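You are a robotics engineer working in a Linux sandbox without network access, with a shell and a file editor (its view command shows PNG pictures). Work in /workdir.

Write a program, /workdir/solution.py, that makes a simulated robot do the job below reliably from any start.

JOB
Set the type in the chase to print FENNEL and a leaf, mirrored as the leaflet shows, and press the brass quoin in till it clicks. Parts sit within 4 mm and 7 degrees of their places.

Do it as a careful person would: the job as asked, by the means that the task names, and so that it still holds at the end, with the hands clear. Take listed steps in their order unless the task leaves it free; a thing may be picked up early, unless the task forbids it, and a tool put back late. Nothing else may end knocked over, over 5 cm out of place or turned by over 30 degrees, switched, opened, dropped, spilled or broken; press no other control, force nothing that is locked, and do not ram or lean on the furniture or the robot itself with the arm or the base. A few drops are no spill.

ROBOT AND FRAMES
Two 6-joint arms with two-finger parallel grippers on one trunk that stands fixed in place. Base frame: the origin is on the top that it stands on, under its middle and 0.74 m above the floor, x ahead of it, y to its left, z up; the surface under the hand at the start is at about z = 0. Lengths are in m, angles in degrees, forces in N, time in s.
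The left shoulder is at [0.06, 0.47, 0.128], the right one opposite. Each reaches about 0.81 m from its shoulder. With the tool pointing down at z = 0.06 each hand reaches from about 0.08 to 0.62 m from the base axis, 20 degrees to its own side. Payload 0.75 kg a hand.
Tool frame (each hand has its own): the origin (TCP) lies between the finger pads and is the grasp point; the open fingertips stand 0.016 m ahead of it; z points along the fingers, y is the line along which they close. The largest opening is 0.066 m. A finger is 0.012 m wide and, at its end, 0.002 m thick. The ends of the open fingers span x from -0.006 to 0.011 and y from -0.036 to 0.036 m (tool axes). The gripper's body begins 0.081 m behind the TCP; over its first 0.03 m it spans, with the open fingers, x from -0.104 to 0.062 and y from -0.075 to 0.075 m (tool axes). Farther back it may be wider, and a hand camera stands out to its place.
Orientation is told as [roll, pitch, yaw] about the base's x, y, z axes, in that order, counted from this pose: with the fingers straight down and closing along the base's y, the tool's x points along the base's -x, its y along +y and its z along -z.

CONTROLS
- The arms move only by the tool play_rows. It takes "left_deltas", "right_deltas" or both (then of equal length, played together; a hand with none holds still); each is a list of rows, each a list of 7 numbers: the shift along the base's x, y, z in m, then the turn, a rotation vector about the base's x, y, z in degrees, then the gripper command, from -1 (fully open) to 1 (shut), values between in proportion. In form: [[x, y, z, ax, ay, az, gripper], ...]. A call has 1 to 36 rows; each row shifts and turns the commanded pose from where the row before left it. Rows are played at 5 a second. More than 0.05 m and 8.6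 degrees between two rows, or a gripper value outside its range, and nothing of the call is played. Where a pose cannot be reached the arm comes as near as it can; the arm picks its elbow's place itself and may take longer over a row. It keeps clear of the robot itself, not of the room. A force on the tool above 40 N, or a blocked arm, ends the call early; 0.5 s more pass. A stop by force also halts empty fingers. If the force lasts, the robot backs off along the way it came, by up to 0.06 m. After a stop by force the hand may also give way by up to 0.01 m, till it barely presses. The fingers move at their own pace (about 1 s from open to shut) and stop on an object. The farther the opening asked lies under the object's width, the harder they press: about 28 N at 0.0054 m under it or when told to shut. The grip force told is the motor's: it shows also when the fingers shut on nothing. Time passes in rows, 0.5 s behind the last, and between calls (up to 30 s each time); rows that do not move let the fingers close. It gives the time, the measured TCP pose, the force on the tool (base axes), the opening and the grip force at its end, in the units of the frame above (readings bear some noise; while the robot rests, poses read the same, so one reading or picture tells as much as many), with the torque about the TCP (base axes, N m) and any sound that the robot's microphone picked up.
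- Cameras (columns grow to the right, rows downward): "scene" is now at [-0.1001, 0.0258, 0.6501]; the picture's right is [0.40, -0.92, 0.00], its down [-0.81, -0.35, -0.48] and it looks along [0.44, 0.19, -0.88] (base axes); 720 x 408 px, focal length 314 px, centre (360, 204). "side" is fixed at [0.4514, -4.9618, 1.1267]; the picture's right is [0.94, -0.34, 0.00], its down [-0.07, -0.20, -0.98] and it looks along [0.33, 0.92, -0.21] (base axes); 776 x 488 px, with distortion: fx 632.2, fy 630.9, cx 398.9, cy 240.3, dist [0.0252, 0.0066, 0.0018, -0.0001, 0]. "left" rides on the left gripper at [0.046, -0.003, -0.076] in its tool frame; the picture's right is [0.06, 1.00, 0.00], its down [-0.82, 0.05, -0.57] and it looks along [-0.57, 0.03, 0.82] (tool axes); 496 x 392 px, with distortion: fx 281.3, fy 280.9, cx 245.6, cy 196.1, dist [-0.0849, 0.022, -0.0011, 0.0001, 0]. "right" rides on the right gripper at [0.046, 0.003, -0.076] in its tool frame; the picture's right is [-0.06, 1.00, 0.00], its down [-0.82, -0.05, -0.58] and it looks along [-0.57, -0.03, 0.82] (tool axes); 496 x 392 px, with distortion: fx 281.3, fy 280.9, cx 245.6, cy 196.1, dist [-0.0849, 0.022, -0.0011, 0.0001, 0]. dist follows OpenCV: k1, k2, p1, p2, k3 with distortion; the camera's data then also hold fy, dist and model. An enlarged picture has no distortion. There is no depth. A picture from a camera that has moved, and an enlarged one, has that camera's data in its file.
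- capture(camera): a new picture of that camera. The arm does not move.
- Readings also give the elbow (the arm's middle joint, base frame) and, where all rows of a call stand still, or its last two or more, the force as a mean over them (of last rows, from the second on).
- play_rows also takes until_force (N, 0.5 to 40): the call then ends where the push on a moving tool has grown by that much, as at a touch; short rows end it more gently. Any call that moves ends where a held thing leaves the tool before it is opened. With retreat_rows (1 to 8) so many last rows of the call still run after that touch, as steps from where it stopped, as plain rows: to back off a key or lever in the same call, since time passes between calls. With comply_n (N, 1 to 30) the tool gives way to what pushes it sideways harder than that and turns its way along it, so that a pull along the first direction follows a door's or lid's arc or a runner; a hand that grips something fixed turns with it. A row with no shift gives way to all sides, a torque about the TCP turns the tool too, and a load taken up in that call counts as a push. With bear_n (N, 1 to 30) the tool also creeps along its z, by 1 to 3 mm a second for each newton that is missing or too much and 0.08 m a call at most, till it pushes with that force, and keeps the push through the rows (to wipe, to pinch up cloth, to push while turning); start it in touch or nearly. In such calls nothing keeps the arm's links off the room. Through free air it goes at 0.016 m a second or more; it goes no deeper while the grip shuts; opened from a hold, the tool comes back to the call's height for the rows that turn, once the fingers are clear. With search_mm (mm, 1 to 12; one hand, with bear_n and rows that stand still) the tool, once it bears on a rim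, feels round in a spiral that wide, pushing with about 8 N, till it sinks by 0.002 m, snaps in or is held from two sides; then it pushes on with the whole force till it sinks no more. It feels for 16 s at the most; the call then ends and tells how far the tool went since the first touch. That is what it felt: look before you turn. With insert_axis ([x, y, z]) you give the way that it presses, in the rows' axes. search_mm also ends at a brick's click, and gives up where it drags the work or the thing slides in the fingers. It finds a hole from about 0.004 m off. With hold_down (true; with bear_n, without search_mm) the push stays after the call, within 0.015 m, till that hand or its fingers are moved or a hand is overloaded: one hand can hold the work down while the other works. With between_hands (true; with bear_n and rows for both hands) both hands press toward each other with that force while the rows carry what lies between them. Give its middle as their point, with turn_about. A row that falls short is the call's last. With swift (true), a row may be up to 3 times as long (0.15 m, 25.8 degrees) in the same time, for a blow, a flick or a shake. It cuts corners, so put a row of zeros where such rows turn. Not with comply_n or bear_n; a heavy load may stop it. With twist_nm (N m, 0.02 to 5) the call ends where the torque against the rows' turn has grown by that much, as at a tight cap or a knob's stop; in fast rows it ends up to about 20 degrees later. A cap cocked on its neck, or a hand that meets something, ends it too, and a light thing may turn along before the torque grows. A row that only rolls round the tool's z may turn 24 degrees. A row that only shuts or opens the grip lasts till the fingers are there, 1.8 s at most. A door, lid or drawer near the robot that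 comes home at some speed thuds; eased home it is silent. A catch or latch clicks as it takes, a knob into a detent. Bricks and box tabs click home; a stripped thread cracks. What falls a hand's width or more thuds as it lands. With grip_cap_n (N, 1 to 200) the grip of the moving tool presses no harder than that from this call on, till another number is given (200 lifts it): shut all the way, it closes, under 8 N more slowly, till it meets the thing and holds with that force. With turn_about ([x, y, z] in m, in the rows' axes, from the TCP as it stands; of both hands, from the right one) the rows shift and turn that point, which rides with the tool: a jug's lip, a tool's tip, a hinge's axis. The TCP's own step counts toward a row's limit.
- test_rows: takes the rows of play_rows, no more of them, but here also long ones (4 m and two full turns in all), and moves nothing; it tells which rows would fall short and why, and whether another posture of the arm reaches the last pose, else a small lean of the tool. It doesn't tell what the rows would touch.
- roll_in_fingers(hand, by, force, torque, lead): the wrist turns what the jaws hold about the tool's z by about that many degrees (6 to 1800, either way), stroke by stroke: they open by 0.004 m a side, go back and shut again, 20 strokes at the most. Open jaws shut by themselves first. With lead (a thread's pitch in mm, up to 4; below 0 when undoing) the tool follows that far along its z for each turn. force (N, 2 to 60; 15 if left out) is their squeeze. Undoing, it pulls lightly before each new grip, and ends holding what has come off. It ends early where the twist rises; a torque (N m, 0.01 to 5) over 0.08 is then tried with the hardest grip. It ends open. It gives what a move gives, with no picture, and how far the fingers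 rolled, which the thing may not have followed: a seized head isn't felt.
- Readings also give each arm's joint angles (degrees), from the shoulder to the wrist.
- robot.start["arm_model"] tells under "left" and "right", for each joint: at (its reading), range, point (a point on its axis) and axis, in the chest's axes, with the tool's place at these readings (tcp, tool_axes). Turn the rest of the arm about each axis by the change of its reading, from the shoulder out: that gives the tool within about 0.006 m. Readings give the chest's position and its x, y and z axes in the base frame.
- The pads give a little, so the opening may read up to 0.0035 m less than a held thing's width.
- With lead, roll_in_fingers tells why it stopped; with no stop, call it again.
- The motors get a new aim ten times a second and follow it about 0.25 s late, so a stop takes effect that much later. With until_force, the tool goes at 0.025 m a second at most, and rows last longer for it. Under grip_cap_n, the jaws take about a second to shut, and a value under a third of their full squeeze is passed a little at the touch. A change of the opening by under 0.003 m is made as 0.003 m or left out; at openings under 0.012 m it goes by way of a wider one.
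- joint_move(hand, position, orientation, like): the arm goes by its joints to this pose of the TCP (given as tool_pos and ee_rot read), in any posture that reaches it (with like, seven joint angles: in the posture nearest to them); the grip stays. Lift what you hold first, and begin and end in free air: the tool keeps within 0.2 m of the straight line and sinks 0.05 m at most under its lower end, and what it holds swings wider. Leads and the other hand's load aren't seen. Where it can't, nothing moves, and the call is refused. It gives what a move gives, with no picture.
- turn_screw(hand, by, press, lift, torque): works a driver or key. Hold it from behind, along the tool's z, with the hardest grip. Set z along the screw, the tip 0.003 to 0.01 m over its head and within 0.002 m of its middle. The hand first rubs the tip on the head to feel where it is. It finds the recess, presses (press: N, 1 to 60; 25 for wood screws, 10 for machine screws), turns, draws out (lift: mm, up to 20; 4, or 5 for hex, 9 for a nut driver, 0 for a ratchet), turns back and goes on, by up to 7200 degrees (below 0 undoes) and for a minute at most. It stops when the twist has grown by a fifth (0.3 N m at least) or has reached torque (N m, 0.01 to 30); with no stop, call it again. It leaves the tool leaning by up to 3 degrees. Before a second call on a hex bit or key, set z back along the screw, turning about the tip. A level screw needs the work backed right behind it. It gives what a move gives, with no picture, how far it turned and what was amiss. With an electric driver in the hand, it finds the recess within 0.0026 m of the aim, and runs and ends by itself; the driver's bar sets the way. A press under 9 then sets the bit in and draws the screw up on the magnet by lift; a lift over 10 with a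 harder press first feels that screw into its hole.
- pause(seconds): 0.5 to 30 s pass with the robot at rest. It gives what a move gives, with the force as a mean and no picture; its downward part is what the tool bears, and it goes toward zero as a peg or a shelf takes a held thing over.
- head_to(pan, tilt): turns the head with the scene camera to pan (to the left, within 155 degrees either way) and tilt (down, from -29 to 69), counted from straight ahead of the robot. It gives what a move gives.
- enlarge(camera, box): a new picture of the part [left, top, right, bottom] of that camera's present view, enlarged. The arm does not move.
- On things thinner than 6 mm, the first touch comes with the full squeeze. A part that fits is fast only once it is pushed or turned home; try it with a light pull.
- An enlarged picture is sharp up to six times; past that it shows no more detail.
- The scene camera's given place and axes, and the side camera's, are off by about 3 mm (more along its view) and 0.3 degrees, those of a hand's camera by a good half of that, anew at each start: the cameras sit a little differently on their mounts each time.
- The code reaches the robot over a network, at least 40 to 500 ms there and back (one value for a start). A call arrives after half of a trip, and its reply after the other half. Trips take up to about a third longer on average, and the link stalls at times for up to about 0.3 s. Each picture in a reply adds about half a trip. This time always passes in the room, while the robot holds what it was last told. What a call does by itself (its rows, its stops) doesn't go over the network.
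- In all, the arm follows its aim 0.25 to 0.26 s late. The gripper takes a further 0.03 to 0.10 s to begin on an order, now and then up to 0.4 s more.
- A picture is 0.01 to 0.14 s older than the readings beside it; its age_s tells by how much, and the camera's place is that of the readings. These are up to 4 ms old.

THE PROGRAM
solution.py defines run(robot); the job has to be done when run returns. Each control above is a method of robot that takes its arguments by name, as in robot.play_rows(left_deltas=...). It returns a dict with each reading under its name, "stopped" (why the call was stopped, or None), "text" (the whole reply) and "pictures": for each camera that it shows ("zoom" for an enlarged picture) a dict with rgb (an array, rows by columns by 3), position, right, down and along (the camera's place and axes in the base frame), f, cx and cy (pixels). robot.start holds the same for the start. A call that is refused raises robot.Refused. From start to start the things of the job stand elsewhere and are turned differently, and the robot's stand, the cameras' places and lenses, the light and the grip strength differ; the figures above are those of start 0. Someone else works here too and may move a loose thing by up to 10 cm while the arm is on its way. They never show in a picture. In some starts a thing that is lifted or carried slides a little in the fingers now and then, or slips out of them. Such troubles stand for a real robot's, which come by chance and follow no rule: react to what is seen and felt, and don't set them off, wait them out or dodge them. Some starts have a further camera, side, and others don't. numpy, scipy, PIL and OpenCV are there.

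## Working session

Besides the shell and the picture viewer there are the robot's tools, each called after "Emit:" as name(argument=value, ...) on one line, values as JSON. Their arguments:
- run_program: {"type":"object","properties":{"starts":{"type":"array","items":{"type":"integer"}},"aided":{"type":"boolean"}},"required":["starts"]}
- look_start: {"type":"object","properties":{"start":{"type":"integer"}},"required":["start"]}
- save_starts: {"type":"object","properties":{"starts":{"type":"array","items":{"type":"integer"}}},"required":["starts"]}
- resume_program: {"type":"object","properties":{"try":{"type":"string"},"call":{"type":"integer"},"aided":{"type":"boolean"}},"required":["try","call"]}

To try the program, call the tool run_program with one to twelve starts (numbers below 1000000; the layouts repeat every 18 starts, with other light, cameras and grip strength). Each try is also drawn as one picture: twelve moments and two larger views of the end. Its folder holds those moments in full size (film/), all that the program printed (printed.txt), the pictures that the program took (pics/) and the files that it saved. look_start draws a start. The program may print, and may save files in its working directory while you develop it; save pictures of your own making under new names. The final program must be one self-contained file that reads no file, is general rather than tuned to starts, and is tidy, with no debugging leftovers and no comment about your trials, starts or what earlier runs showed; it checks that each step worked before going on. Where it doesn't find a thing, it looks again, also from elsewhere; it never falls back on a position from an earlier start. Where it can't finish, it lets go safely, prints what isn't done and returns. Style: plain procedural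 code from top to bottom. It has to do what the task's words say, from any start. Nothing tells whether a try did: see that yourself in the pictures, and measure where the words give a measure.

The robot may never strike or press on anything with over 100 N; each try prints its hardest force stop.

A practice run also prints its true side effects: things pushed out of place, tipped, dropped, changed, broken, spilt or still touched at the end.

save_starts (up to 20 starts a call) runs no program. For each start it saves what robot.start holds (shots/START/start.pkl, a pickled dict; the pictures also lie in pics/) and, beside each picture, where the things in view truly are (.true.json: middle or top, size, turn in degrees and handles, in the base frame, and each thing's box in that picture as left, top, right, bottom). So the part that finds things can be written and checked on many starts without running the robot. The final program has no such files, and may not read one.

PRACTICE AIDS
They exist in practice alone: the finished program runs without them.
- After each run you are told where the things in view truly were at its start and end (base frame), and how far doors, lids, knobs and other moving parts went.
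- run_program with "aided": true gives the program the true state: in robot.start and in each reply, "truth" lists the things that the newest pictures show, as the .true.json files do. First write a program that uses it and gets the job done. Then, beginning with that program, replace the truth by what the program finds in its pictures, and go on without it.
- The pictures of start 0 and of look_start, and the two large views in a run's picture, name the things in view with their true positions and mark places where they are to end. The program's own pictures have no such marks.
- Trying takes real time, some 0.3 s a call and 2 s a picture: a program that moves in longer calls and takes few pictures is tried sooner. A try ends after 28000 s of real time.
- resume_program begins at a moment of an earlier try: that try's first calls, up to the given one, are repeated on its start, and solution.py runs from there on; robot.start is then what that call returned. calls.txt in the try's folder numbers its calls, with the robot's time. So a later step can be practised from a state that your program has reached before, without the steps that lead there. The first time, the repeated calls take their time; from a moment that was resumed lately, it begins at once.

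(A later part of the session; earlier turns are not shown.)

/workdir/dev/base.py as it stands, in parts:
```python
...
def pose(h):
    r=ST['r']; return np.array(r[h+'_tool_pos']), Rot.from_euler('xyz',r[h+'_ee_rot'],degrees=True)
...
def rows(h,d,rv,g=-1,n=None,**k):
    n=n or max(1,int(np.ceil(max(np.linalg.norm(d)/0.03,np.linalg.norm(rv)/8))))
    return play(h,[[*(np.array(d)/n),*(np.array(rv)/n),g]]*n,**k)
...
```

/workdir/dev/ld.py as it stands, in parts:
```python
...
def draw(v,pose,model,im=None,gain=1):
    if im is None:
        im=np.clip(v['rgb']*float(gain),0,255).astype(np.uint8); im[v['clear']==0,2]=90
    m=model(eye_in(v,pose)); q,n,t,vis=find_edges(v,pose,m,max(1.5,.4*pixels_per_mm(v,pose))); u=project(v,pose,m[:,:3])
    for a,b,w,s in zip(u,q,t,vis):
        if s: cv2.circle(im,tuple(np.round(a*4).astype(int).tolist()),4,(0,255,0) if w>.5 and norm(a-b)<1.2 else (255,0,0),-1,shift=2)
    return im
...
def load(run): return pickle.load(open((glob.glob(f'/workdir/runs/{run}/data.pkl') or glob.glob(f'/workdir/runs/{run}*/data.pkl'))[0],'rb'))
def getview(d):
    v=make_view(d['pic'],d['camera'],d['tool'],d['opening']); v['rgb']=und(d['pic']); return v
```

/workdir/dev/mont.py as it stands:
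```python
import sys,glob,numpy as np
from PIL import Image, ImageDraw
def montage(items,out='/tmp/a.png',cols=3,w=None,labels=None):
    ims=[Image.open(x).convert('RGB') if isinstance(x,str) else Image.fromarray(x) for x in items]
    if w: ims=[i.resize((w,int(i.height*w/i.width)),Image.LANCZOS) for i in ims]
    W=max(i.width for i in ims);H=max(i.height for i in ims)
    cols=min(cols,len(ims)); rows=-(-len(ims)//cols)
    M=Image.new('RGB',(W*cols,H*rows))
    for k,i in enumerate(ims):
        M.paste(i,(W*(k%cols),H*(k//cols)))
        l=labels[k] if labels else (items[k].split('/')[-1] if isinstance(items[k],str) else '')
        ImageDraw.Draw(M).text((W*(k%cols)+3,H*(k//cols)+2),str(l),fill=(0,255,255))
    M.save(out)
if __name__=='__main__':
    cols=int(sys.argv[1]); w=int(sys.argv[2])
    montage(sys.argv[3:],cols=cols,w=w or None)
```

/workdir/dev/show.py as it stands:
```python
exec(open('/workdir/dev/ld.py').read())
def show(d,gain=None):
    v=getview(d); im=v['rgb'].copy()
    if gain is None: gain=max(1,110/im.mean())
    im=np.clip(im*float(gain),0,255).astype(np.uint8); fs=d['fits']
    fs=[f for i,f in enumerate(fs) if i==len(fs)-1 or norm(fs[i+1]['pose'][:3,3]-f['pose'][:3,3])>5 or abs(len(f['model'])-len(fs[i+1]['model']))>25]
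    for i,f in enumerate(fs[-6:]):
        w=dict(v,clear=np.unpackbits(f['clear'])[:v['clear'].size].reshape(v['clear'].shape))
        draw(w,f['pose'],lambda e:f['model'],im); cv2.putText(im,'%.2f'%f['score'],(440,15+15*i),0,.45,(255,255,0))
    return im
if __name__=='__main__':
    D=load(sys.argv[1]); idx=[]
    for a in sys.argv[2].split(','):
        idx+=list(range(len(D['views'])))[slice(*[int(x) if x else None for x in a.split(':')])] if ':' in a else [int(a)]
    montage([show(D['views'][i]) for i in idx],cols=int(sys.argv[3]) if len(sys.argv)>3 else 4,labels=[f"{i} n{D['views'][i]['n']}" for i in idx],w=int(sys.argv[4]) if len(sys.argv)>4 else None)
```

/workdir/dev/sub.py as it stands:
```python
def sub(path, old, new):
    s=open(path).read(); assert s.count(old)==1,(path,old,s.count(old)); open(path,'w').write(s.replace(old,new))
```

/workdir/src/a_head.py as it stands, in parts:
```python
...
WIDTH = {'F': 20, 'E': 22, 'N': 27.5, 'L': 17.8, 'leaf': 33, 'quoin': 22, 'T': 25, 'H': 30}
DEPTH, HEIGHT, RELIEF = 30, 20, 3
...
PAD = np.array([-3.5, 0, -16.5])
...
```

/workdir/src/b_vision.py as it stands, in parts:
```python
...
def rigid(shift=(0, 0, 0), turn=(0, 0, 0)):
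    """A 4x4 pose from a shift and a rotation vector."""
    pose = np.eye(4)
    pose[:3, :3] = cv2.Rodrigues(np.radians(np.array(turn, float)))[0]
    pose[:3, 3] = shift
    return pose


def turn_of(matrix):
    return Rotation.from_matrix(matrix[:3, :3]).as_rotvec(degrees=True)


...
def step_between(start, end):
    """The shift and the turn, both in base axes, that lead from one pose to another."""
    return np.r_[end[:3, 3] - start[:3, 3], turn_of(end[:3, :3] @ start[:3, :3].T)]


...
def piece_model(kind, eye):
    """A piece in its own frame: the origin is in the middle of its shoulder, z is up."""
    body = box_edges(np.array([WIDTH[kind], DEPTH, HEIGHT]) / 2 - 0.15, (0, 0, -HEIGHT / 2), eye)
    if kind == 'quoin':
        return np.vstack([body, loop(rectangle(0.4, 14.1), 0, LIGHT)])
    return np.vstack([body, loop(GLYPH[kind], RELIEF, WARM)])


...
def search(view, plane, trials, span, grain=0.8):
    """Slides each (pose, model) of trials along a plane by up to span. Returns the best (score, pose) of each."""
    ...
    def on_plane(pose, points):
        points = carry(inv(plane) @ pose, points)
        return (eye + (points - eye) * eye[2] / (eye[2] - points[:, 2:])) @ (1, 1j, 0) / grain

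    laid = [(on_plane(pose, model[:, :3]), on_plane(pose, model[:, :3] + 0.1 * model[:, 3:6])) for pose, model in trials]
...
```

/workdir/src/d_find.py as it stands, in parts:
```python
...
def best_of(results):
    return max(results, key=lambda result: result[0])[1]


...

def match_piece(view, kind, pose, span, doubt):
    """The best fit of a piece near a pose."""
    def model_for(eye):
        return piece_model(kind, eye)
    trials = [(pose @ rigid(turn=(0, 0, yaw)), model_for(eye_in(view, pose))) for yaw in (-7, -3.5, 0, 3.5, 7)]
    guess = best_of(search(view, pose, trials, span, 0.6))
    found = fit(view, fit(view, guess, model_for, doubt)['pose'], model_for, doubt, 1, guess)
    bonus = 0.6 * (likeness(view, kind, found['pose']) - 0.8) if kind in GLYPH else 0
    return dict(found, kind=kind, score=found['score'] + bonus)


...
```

```bash
cd /workdir && python3 - <<'E'
exec(open('/workdir/dev/ld.py').read())
D=load('018_start27')
for l in D['log']:
    if 376<=l['n']<=384:
        o=l['out']; a=l['args']; rows=a.get('left_deltas')
        print(l['n'],l['call'],rows and (len(rows),(np.sum(rows,0)[:3]*1000).round(1),rows[-1][-1]),{k:v for k,v in a.items() if 'deltas' not in k},o.get('clock'),o.get('left_tool_pos'),o.get('left_wrist_force'),o.get('left_opening'),o.get('heard'))
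        if l['n'] in(380,381): print(o['text'][:900])
E
python3 dev/show.py 018_start22 98,99,100,101,102,104,106,109 4
```

```text
376 play_rows (2, array([0., 0., 0.]), 1.0) {} 534.2 [0.2298, 0.2378, 0.0929] [2.4, -4.2, -5.6] 0.0 None
377 play_rows (3, array([ -2.4,  -0.9, -50.5]), 1.0) {} 535.4 [0.2312, 0.2344, 0.0542] [0.9, 0.5, 6.3] 0.0 None
378 play_rows (2, array([-1.9, -2.5, 10. ]), 1.0) {} 536.4 [0.2279, 0.2332, 0.0553] [7.5, -9.4, -2.9] 0.0 None
379 play_rows (6, array([ -0. ,   3.6, -22. ]), 1.0) {} 538.2 [0.2271, 0.2345, 0.0468] [-5.2, 6.3, 23.5] 0.0 snap
380 play_rows (15, array([0., 0., 0.]), 1.0) {'bear_n': 15} 541.8 [0.2271, 0.2345, 0.0468] [-5.7, 5.7, 23.4] 0.0 None
clock: 541.8
left_tool_pos: [0.2271, 0.2345, 0.0468]
left_ee_rot: [1.0, 1.4, -93.1]
left_wrist_force: [-5.7, 5.7, 23.4]
left_mean force: [-5.26, 5.83, 20.5]
left_moment: [0.27, 0.24, 0.18]
left_opening: 0.0
left_gripper_force: 22.2
left_joint angles: [55.8, -1.3, 0.0, 128.8, -2.1, 53.0, -36.1]
left_elbow: [0.09, 0.4261, 0.4291]
right_tool_pos: [0.298, -0.4624, 0.2117]
right_ee_rot: [2.9, -0.2, 1.1]
right_wrist_force: [0.0, -0.5, -0.5]
right_mean force: [-0.01, 0.24, -0.2]
right_moment: [0.05, -0.04, -0.04]
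right_opening: 0.0415
right_gripper_force: 0.1
right_joint angles: [-0.6, -22.9, 0.0, 116.0, 2.9, 86.8, -1.9]
right_elbow: [-0.002, -0.4689, 0.4279]
left joints allow a turn about the tool's z of: [130.0, -210.0]
chest position: [0.0001, 0.0, 0.1281]
chest axes: [[1.0, 0.0, 0.0002], [0.0, 1.0, 0.0002], [-0.0002, -0.0002, 1.0]]
head pan, tilt: [37.3, 56.4]
381 play_rows (2, array([ 2.7, -1.6, 27.2]), 1.0) {} 542.8 [0.2285, 0.238, 0.0575] [-1.2, -0.9, -9.8] 0.0 pop
clock: 542.8
left_tool_pos: [0.2285, 0.238, 0.0575]
left_ee_rot: [-0.2, 2.4, -93.2]
left_wrist_force: [-1.2, -0.9, -9.8]
left_moment: [-0.24, -0.31, -0.03]
left_opening: 0.0
left_gripper_force: 22.7
left_joint angles: [54.9, -2.2, 0.0, 127.4, -1.6, 56.8, -37.4]
left_elbow: [0.0879, 0.4309, 0.4299]
right_tool_pos: [0.298, -0.4624, 0.2117]
right_ee_rot: [2.9, -0.2, 1.1]
right_wrist_force: [-0.2, 0.1, 0.0]
right_moment: [0.01, -0.01, -0.01]
right_opening: 0.0415
right_gripper_force: 0.1
right_joint angles: [-0.6, -22.9, 0.0, 116.0, 2.9, 86.8, -1.9]
right_elbow: [-0.002, -0.4689, 0.4279]
left joints allow a turn about the tool's z of: [130.0, -210.0]
chest position: [0.0001, 0.0, 0.1281]
chest axes: [[1.0, 0.0, 0.0], [0.0, 1.0, 0.0], [0.0, 0.0, 1.0]]
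head pan, tilt: [37.3, 56.4]
heard: pop
382 play_rows (3, array([ 1.9, -2. , 37. ]), -1.0) {} 544.0 [0.2312, 0.2355, 0.0933] [1.0, -0.2, -9.0] 0.0655 snap
383 enlarge None {'camera': 'left', 'box': [148, 31, 334, 178]} None None None None None
384 play_rows (17, array([ 59.5, 244.3,  96.9]), -1.0) {} 548.2 [0.2899, 0.4753, 0.1992] [-8.7, -0.9, -6.3] 0.0655 None
```

View /tmp/a.png

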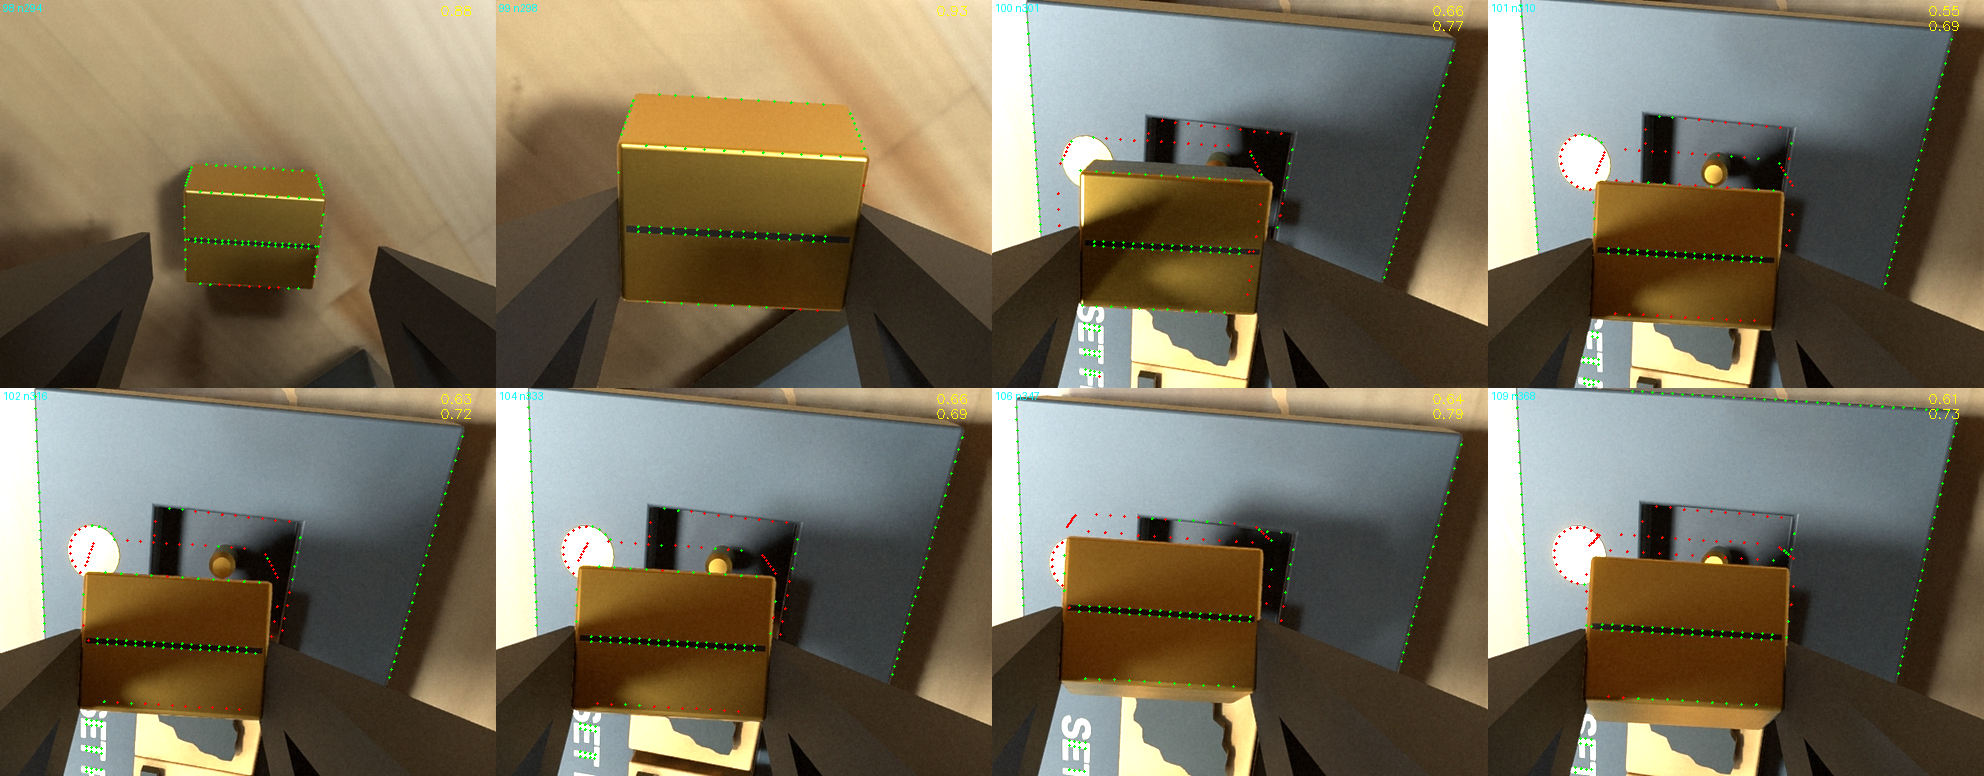

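```bash
cd /workdir && python3 - <<'E'
exec(open('/workdir/dev/ld.py').read())
for r,a,b in (('018_start23',298,302),('018_start30',286,290)):
  D=load(r)
  for l in D['log']:
    if a<=l['n']<=b:
        o=l['out']; ar=l['args']; rows=ar.get('right_deltas')
        print(l['n'],l['call'],rows and (len(rows),(np.sum(rows,0)[:3]*1000).round(1),rows[-1][-1]),o.get('clock'),o.get('right_tool_pos'),o.get('right_wrist_force'),o.get('right_opening'),o.get('right_gripper_force'),o.get('heard'))
E
grep 'slipped out' -B7 -A9 runs/018_start23/printed.txt | grep -v 'ident [A-Za-z]* 0\.[0-4]\|ident [A-Za-z]* -' | cut -c1-140; grep 'slipped out of the right hand\.' -B6 -A14 runs/018_start30/printed.txt | grep -v 'ident [A-Za-z]* 0\.[0-4]\|ident [A-Za-z]* -'| cut -c1-140; grep 'Trouble' -B5 -A4 runs/018_start21/printed.txt | cut -c1-140
python3 - <<'E'
import re,glob
import numpy as np
for f in sorted(glob.glob('/workdir/runs/01[578]_start*/printed.txt')):
    L=open(f).read().split('\n'); prev=None
    for l in L:
        if ' pick ' in l: kind=l.split()[2]
        if 'plan_grip' in l: prev=None
        m=re.search(r'look_in_hand (\w+) v(\d+) ([-\d.]+) \[(.*)\]',l)
        if m:
            v=np.array(m[4].split(),float)
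            if prev is not None and (np.abs(v-prev)[:3].max()>2 or (abs(v[5])<90 and np.abs(v-prev)[3:].max()>3.5)) and 'start22' not in f and '015_start0' not in f: print(f[14:25],kind,m[1],m[2],m[3],prev,v)
            elif float(m[3])<.66: print(f[14:25],'low',m[2],m[3],v)
            prev=v
E
```

```text
298 play_rows (2, array([ -0.1,  -4. , -39.2]), -0.33333333333333326) 563.9 [0.3146, -0.1192, 0.0305] [0.9, 2.5, 5.9] 0.0449 0.0 None
299 play_rows (2, array([4.3, 0.3, 0.2]), -0.33333333333333326) 565.4 [0.3171, -0.1206, 0.0285] [-3.7, -4.1, 4.3] 0.0449 0.1 None
300 play_rows (2, array([0., 0., 0.]), 1.0) 567.1 [0.3173, -0.1208, 0.0278] [-9.1, -9.1, 1.7] 0.0296 31.1 None
301 play_rows (4, array([-1.6,  2.5, 71.9]), 1.0) 569.2 [0.3169, -0.12, 0.0805] [-4.9, -6.3, -3.3] 0.0 24.5 None
302 play_rows (11, array([-56.2, -36.1, 180.8]), -1.0) 572.4 [0.2641, -0.1518, 0.2518] [0.5, 1.8, -7.8] 0.066 0.1 None
286 enlarge None None None None None None None
287 play_rows (2, array([  0.7,  11.3, -34.6]), -0.33333333333333326) 416.3 [0.4429, -0.041, 0.0272] [-11.1, -11.0, 2.9] 0.0438 0.1 None
288 play_rows (2, array([0., 0., 0.]), 1.0) 417.5 [0.4443, -0.0398, 0.0273] [-9.8, -9.5, 1.5] 0.0294 33.1 None
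289 play_rows (4, array([ -4.5, -29.8,  65.1]), 1.0) 419.5 [0.4397, -0.065, 0.0764] [-4.3, -2.0, -0.2] 0.0 17.9 None
290 play_rows (17, array([-167.2,  -99.5,  168.1]), -1.0) 423.5 [0.2735, -0.1637, 0.2518] [-7.4, -10.4, -8.0] 0.066 0.1 None
  [284] push [-55.5   0.6   9.2  -0.2   0.8   0.3] F [-6.6, 19.6, 7.8]
  [288] sight_chase 0.70 [-1.1  0.2  0.9 -0.3 -0.1  0.1]
  [288] check_seat leaf v80 0.71 [-57.7  -0.1  10.7  -1.3  -0.1   0.1] want -55.6
  [290] plan_grip quoin right q0 lean 0 at [ 323. -127.  111.]
   v81 ident quoin 0.79 1.00 [ 323.2 -128.9   18.6   -0.4    0.2  112.4] off 2
   v82 ident quoin 0.83 1.00 [ 322.8 -128.6   18.1   -0.7   -0.4  111.9] off 0
   !! 301 stopped in row 4 (right hand): the held thing left the tool; the commanded pose is now the measured one None
  [301] pick ['quoin'] TROUBLE the quoin slipped out of the right hand
Trouble: the quoin slipped out of the right hand.
   v85 ident quoin 0.84 1.00 [ 320.4 -146.9   18.4    0.1    0.8  111.1] off 12
  [308] look_again quoin 
  [309] plan_grip quoin right q0 lean 0 at [ 321. -146.  111.]
   v89 ident quoin 0.81 1.00 [ 321.  -145.6   18.9    0.8    0.1  111.3] off 1
   v90 ident quoin 0.80 1.00 [ 320.7 -145.5   19.    -1.2   -0.7  110.6] off 0
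  [278] plan_grip quoin right q0 lean -30 at [448. -37.  76.]
   v83 ident quoin 0.82 1.00 [450.1 -33.   14.6  -0.6   0.2  75.5] off 4
   v84 ident quoin 0.81 1.00 [448.5 -32.2  18.6   0.4  -0.5  75.5] off 2
   v85 ident quoin 0.83 1.00 [447.9 -32.6  19.3   0.1   0.1  75.7] off 1
   !! 289 stopped in row 4 (right hand): the held thing left the tool; the commanded pose is now the measured one None
  [289] pick ['quoin'] TROUBLE the quoin slipped out of the right hand
Trouble: the quoin slipped out of the right hand.
   v87 ident quoin 0.94 0.29 [442.1 -59.9  19.7   0.2  -0.1  70.6] off 26
   v93 ident quoin 0.95 0.27 [271.9  71.7  37.8  -0.1   1.1  -0.7] off 12
   v95 ident quoin 0.90 1.00 [443.5 -60.8  14.4  -0.4   0.2  70.6] off 23
  [305] look_again quoin 
  [306] plan_grip quoin right q0 lean -15 at [444. -61.  71.]
   v97 ident quoin 0.85 1.00 [443.7 -60.8  15.8  -0.6   0.1  70.6] off 0
   v98 ident quoin 0.81 1.00 [441.5 -59.8  18.   -0.4  -0.3  70.6] off 2
   v99 ident quoin 0.84 1.00 [441.2 -59.7  18.9  -0.5   0.5  70.5] off 0
  [317] look_in_hand right v100 0.90 [-2.5  0.1 -6.7 -0.1 14.6 -0. ]
  [108] look_in_hand left v42 0.77 [-4.3  0.3 -7.5 -0.2 -0.1  0.1]
  [108] pick E 
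  [111] look_in_hand left v43 0.65 [-4.1  0.4 -8.1 -0.1  0.3  0.4]
  [111] sight_chase 0.81 [-0.8 -1.6  0.4 -0.3  0.3 -0. ]
  [117] push [62.   5.5 20.   0.9 -1.5 -0.4] F [3.2, -7.8, 18.2]
Trouble: the E did not drop into the slot.
  [120] look_in_hand left v44 0.61 [-4.2  0.2 -7.2  0.2  1.8  0.3]
  [120] sight_chase 0.82 [-0.8 -2.2  0.6 -0.1  0.2  0. ]
  [126] push [60.3  0.1 11.2  0.  -0.5 -0.1] F [-0.4, -3.9, 12.9]
  [127] push [66.7 -0.1 11.6  0.3  0.3  0. ] F [-7.6, 20.2, 4.4]
015_start7/ N left 59 0.85 [-4.3  0.1 -7.8  0.8  0.1  0.4] [ -4.2   0.3 -10.6   0.3  -1.1   0.2]
015_start7/ E left 124 0.66 [-2.7  0.2 -8.3 -0.1  0.6 -0.2] [ -2.6   0.2 -10.8  -0.3   1.4   0.2]
015_start7/ leaf left 134 0.83 [-2.3  0.3 -6.1 -0.2  0.1  0.1] [-2.1  0.3 -8.7 -0.6  0.8 -0.4]
017_start10 F left 51 0.63 [-1.9  0.2 -7.6  0.  -0.2 -0.2] [ -2.1   0.1 -12.7  -0.4   1.7   0. ]
017_start10 low 61 0.61 [-3.1  0.3 -9.8  0.2  1.4  0.4]
017_start10 N left 71 0.73 [-4.7  0.1 -5.  -1.3 -0.2  0. ] [-4.4  0.2 -8.8 -0.8 -1.  -0.2]
017_start10 low 81 0.62 [-3.3  0.3 -8.2  0.3  1.4  0.1]
017_start10 L left 91 0.75 [-5.3  0.2 -7.1  0.1 -0.4  0.3] [-5.   0.1 -9.6 -0.2 -1.5  0.2]
017_start10 quoin right 101 0.93 [ -4.8  -0.1  -7.1   0.6  -0.1 -90. ] [ -4.8  -0.2  -9.3   1.8  -1.2 -90. ]
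017_start11 low 39 0.65 [-3.1  0.4 -6.5 -0.2 -0.3 -0.3]
017_start11 low 137 0.65 [-2.9  0.2 -4.5  1.   0.3  0.3]
017_start2/ low 76 0.64 [-4.3  0.4 -8.4 -0.3  0.9  0.1]
018_start19 low 67 0.63 [-4.6  0.3 -5.6  1.7 -1.   0.4]
018_start19 low 77 0.65 [-4.5  0.2 -7.   0.8 -0.4 -0.2]
018_start21 low 43 0.65 [-4.1  0.4 -8.1 -0.1  0.3  0.4]
018_start21 low 44 0.61 [-4.2  0.2 -7.2  0.2  1.8  0.3]
018_start21 L left 69 0.72 [-3.1  0.1 -7.9  0.1  0.2  0.2] [ -2.9   0.2 -11.    1.1  -0.    1.9]
018_start22 low 101 0.55 [ -9.2   0.7 -10.8  -0.2  -2.5  -0.2]
018_start22 low 102 0.63 [ -8.3   0.6 -12.7  -0.2  -1.2  -0.3]
018_start22 low 105 0.62 [ -8.    0.2 -13.6  -0.   -4.7  -0.3]
018_start22 low 106 0.64 [ -9.4   0.7 -14.3  -0.4  -8.5  -0.5]
018_start22 low 107 0.62 [-10.6   0.9 -12.9  -0.1  -7.1  -0.2]
018_start22 low 108 0.55 [-10.5  -2.7 -13.4   0.1  -7.3  -0.1]
018_start22 low 109 0.61 [-10.    0.2 -14.4   0.2  -9.1  -0.1]
018_start22 low 110 0.57 [ -9.9   0.3 -14.8   0.1 -12.8  -0.1]
018_start23 F left 32 0.82 [ -3.5   0.5  -8.7  -1.    0.3 -89.8] [ -4.2   0.3 -10.8   0.9  -0.7 -90.1]
018_start23 E right 42 0.77 [-4.3  0.  -6.8  0.4  1.  -0.1] [ -5.    0.1 -12.2   1.1  -2.1   0.3]
018_start23 low 47 0.65 [-3.8  0.5 -7.5 -0.1 -0.1  0. ]
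018_start23 low 68 0.61 [-2.4  0.4 -6.8 -0.4 -0.7  0.1]
018_start27 low 59 0.65 [-4.   0.2 -8.1 -0.6 -0.4  0.1]
018_start27 low 84 0.65 [-3.7  0.3 -7.  -0.6  0.1  0.3]
018_start31 N left 72 0.82 [-3.8  0.2 -6.9 -0.5  0.1  0. ] [ -4.2   0.2 -10.4  -0.3  -0.5  -0.1]
018_start33 low 66 0.62 [ -3.7   0.3 -10.3  -0.2  -0.   -0. ]
018_start33 leaf left 87 0.79 [-4.2  0.4 -6.5 -0.   0.5 -0.6] [-4.7  0.5 -9.7 -0.1 -1.3 -0.8]
```

```bash
cd /workdir && cat > dev/m27.py <<'E'
exec(open('/workdir/dev/ld.py').read())
import re,os
def inhand(view,kind,pose,span):
    doubt = (3, 2, 4, 2, 6, 2) if span == DEPTH else (2, 3, 4, 6, 2, 2)
    best=(-9,None); allf=[]
    for swing in (0, 12, -12, 24, -24, 36, -36, 48, -48):
        guess = rigid(PAD) @ rigid((0, 0, -3 * (swing != 0)), (0, swing, 0)) @ rigid(-PAD) @ pose
        found = match_piece(view, kind, view['tool'] @ guess, 8, doubt)
        p=inv(view['tool'])@found['pose']
        merit = found['score'] - 0.05 * abs(p[1, 3] - pose[1, 3]) - 0.002 * abs(swing)
        allf.append((swing,round(float(merit),2)))
        if merit>best[0]: best=(merit,found,p,swing)
        if merit>.8: break
    return best,allf
def vec(P): return np.r_[P[:3,3],turn_of(P)]
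ims=[];lab=[]
for f in sorted(glob.glob('/workdir/runs/01[78]_start*/printed.txt'))[int(sys.argv[1])::2]:
    name=f.split('/')[-2]; D=load(name); prev=None
    for l in open(f):
        if 'plan_grip' in l and 'TROUBLE' not in l: kind=l.split()[2]; prev=None; q=int(l.split()[4][1])
        m=re.search(r'look_in_hand (\w+) v(\d+) ([-\d.]+) \[(.*)\]',l)
        if m:
            v=np.array(m[4].split(),float); P=rigid(v[:3],v[3:])
            if prev is None: prev=P
            view=getview(D['views'][int(m[2])]); (merit,found,p,swing),allf=inhand(view,kind,prev,WIDTH[kind] if q%2 else DEPTH)
            d=step_between(P,p)
            if np.abs(d[:3]).max()>1.5 or np.abs(d[3:]).max()>3 or merit<.58:
                print(name[1:],kind,m[2],m[3],v,'->','%.2f'%merit,vec(p).round(1),swing)
                ims.append(draw(view,found['pose'],lambda e:piece_model(kind,e),gain=max(1,110/view['rgb'].mean()))); lab.append(f'{name} {m[2]}')
            if merit>.5: prev=p
pickle.dump((ims,lab),open(f'/tmp/ih{sys.argv[1]}.pkl','wb'))
E
(OMP_NUM_THREADS=1 python3 dev/m27.py 0 & OMP_NUM_THREADS=1 python3 dev/m27.py 1; wait); cat > dev/m28.py <<'E'
exec(open('/workdir/dev/ld.py').read())
a,b=[pickle.load(open(f'/tmp/ih{i}.pkl','rb')) for i in (0,1)]
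montage((a[0]+b[0])[:24],cols=6,w=320,labels=a[1]+b[1])
E
python3 dev/m28.py
```

```text
bash:  5599 Killed                     OMP_NUM_THREADS=1 python3 dev/m27.py 1
Traceback (most recent call last):
  File "/workdir/dev/m28.py", line 2, in <module>
    a,b=[pickle.load(open(f'/tmp/ih{i}.pkl','rb')) for i in (0,1)]
                     ~~~~^^^^^^^^^^^^^^^^^^^^^^^^
FileNotFoundError: [Errno 2] No such file or directory: '/tmp/ih0.pkl'
```

View /tmp/a.png

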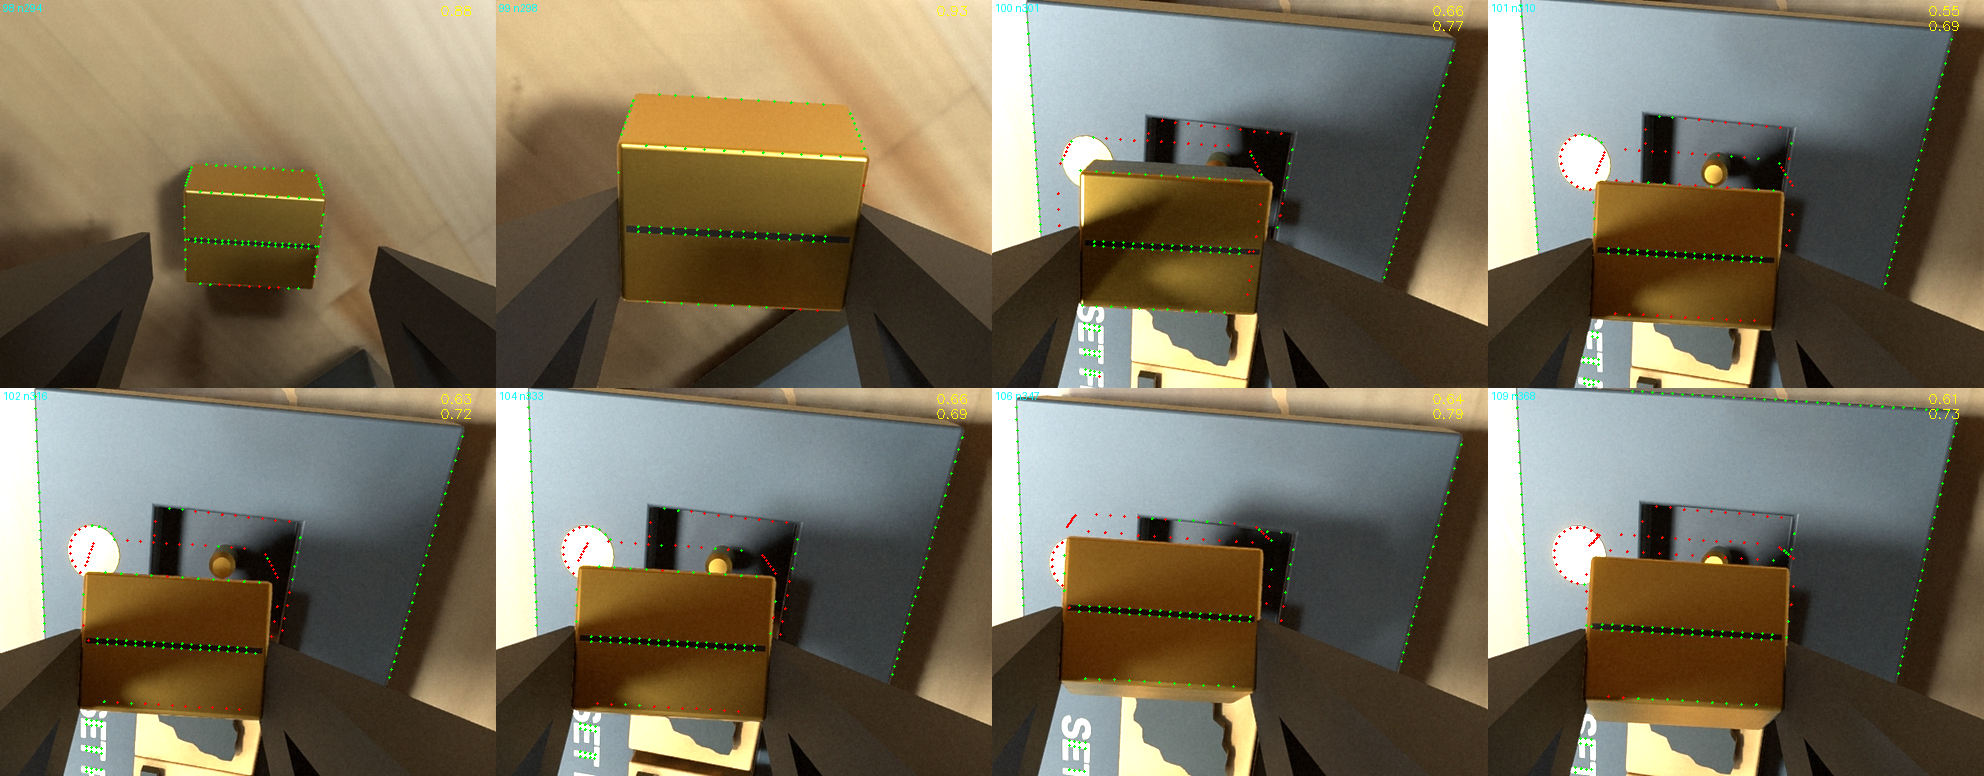

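```bash
cd /workdir && pkill -f dev/m27.py; python3 - <<'E'
exec(open('dev/sub.py').read())
sub('src/d_find.py','''def match_piece(view, kind, pose, span, doubt):
    """The best fit of a piece near a pose."""
''','''def match_piece(view, kind, pose, span, doubt, plane=None):
    """The best fit of a piece near a pose, sought along its own face or along another plane."""
''')
sub('src/d_find.py',"best_of(search(view, pose, trials, span, 0.6))","best_of(search(view, pose if plane is None else plane, trials, span, 0.6))")
sub('src/b_vision.py','''        return (eye + (points - eye) * eye[2] / (eye[2] - points[:, 2:])) @ (1, 1j, 0) / grain
''','''        return np.clip((eye + (points - eye) * eye[2] / (eye[2] - points[:, 2:])) / grain, -300, 300) @ (1, 1j, 0)
''')
sub('dev/m27.py',"view['tool'] @ guess, 8, doubt)","view['tool'] @ guess, 8, doubt, view['tool'] @ rigid(guess[:3, 3]))")
print('ok')
E
rm -f /tmp/a.png; (OMP_NUM_THREADS=1 timeout 500 python3 dev/m27.py 0 & OMP_NUM_THREADS=1 timeout 500 python3 dev/m27.py 1; wait); python3 dev/m28.py; ls -la /tmp/a.png
```

```text
ok
18_start33 quoin 93 0.71 [-1.8  0.2 -8.2 22.9 24.6 87.4] -> 0.85 [ -1.2   0.4 -10.4  24.4  25.1  87.2] 0
17_start10 F 51 0.63 [ -2.1   0.1 -12.7  -0.4   1.7   0. ] -> 0.56 [ -2.1   0.  -12.6  -0.4   1.7   0. ] 0
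18_start22 quoin 100 0.66 [-9.1 -2.3 -9.5 -0.3 -1.9  0. ] -> 0.83 [ -6.8   0.4 -14.6  -0.  -10.9   0.1] -12
18_start22 quoin 101 0.55 [ -9.2   0.7 -10.8  -0.2  -2.5  -0.2] -> 0.86 [ -6.8   0.5 -16.1   0.3 -22.5  -0.2] -12
18_start22 quoin 102 0.63 [ -8.3   0.6 -12.7  -0.2  -1.2  -0.3] -> 0.90 [ -6.9   0.4 -16.    0.5 -22.1  -0.2] 0
18_start22 quoin 103 0.67 [ -8.    0.3 -13.6  -0.1  -2.7  -0.2] -> 0.88 [ -6.8  -0.2 -16.2   0.6 -22.3  -0. ] 0
18_start22 quoin 104 0.66 [ -7.7   0.2 -14.3  -0.1  -5.5  -0.2] -> 0.93 [ -6.9  -0.2 -16.1   0.7 -21.7  -0. ] 0
18_start22 quoin 105 0.62 [ -8.    0.2 -13.6  -0.   -4.7  -0.3] -> 0.89 [ -7.3  -0.1 -15.3   0.6 -22.   -0.2] 0
18_start22 quoin 106 0.64 [ -9.4   0.7 -14.3  -0.4  -8.5  -0.5] -> 0.78 [ -7.6   0.9 -18.6   1.2 -30.8  -0.2] -12
18_start22 quoin 107 0.62 [-10.6   0.9 -12.9  -0.1  -7.1  -0.2] -> 0.80 [ -7.5   1.6 -20.5   1.  -31.6   0. ] 0
18_start22 quoin 108 0.55 [-10.5  -2.7 -13.4   0.1  -7.3  -0.1] -> 0.72 [ -7.5  -0.5 -20.6   1.3 -31.7   0.1] 0
18_start22 quoin 109 0.61 [-10.    0.2 -14.4   0.2  -9.1  -0.1] -> 0.74 [ -7.5   1.  -20.4   1.3 -31.7   0.1] 0
18_start22 quoin 110 0.57 [ -9.9   0.3 -14.8   0.1 -12.8  -0.1] -> 0.78 [ -8.2  -0.2 -18.7   1.1 -28.9   0.1] 0
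18_start27 N 69 0.86 [ -4.4   0.3  -8.  -12.1 -12.1  89.4] -> 0.81 [ -4.6   0.3  -7.5 -14.7 -14.3  88.9] 0
-rw-r--r-- 1 agent agent 1549140 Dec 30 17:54 /tmp/a.png
```

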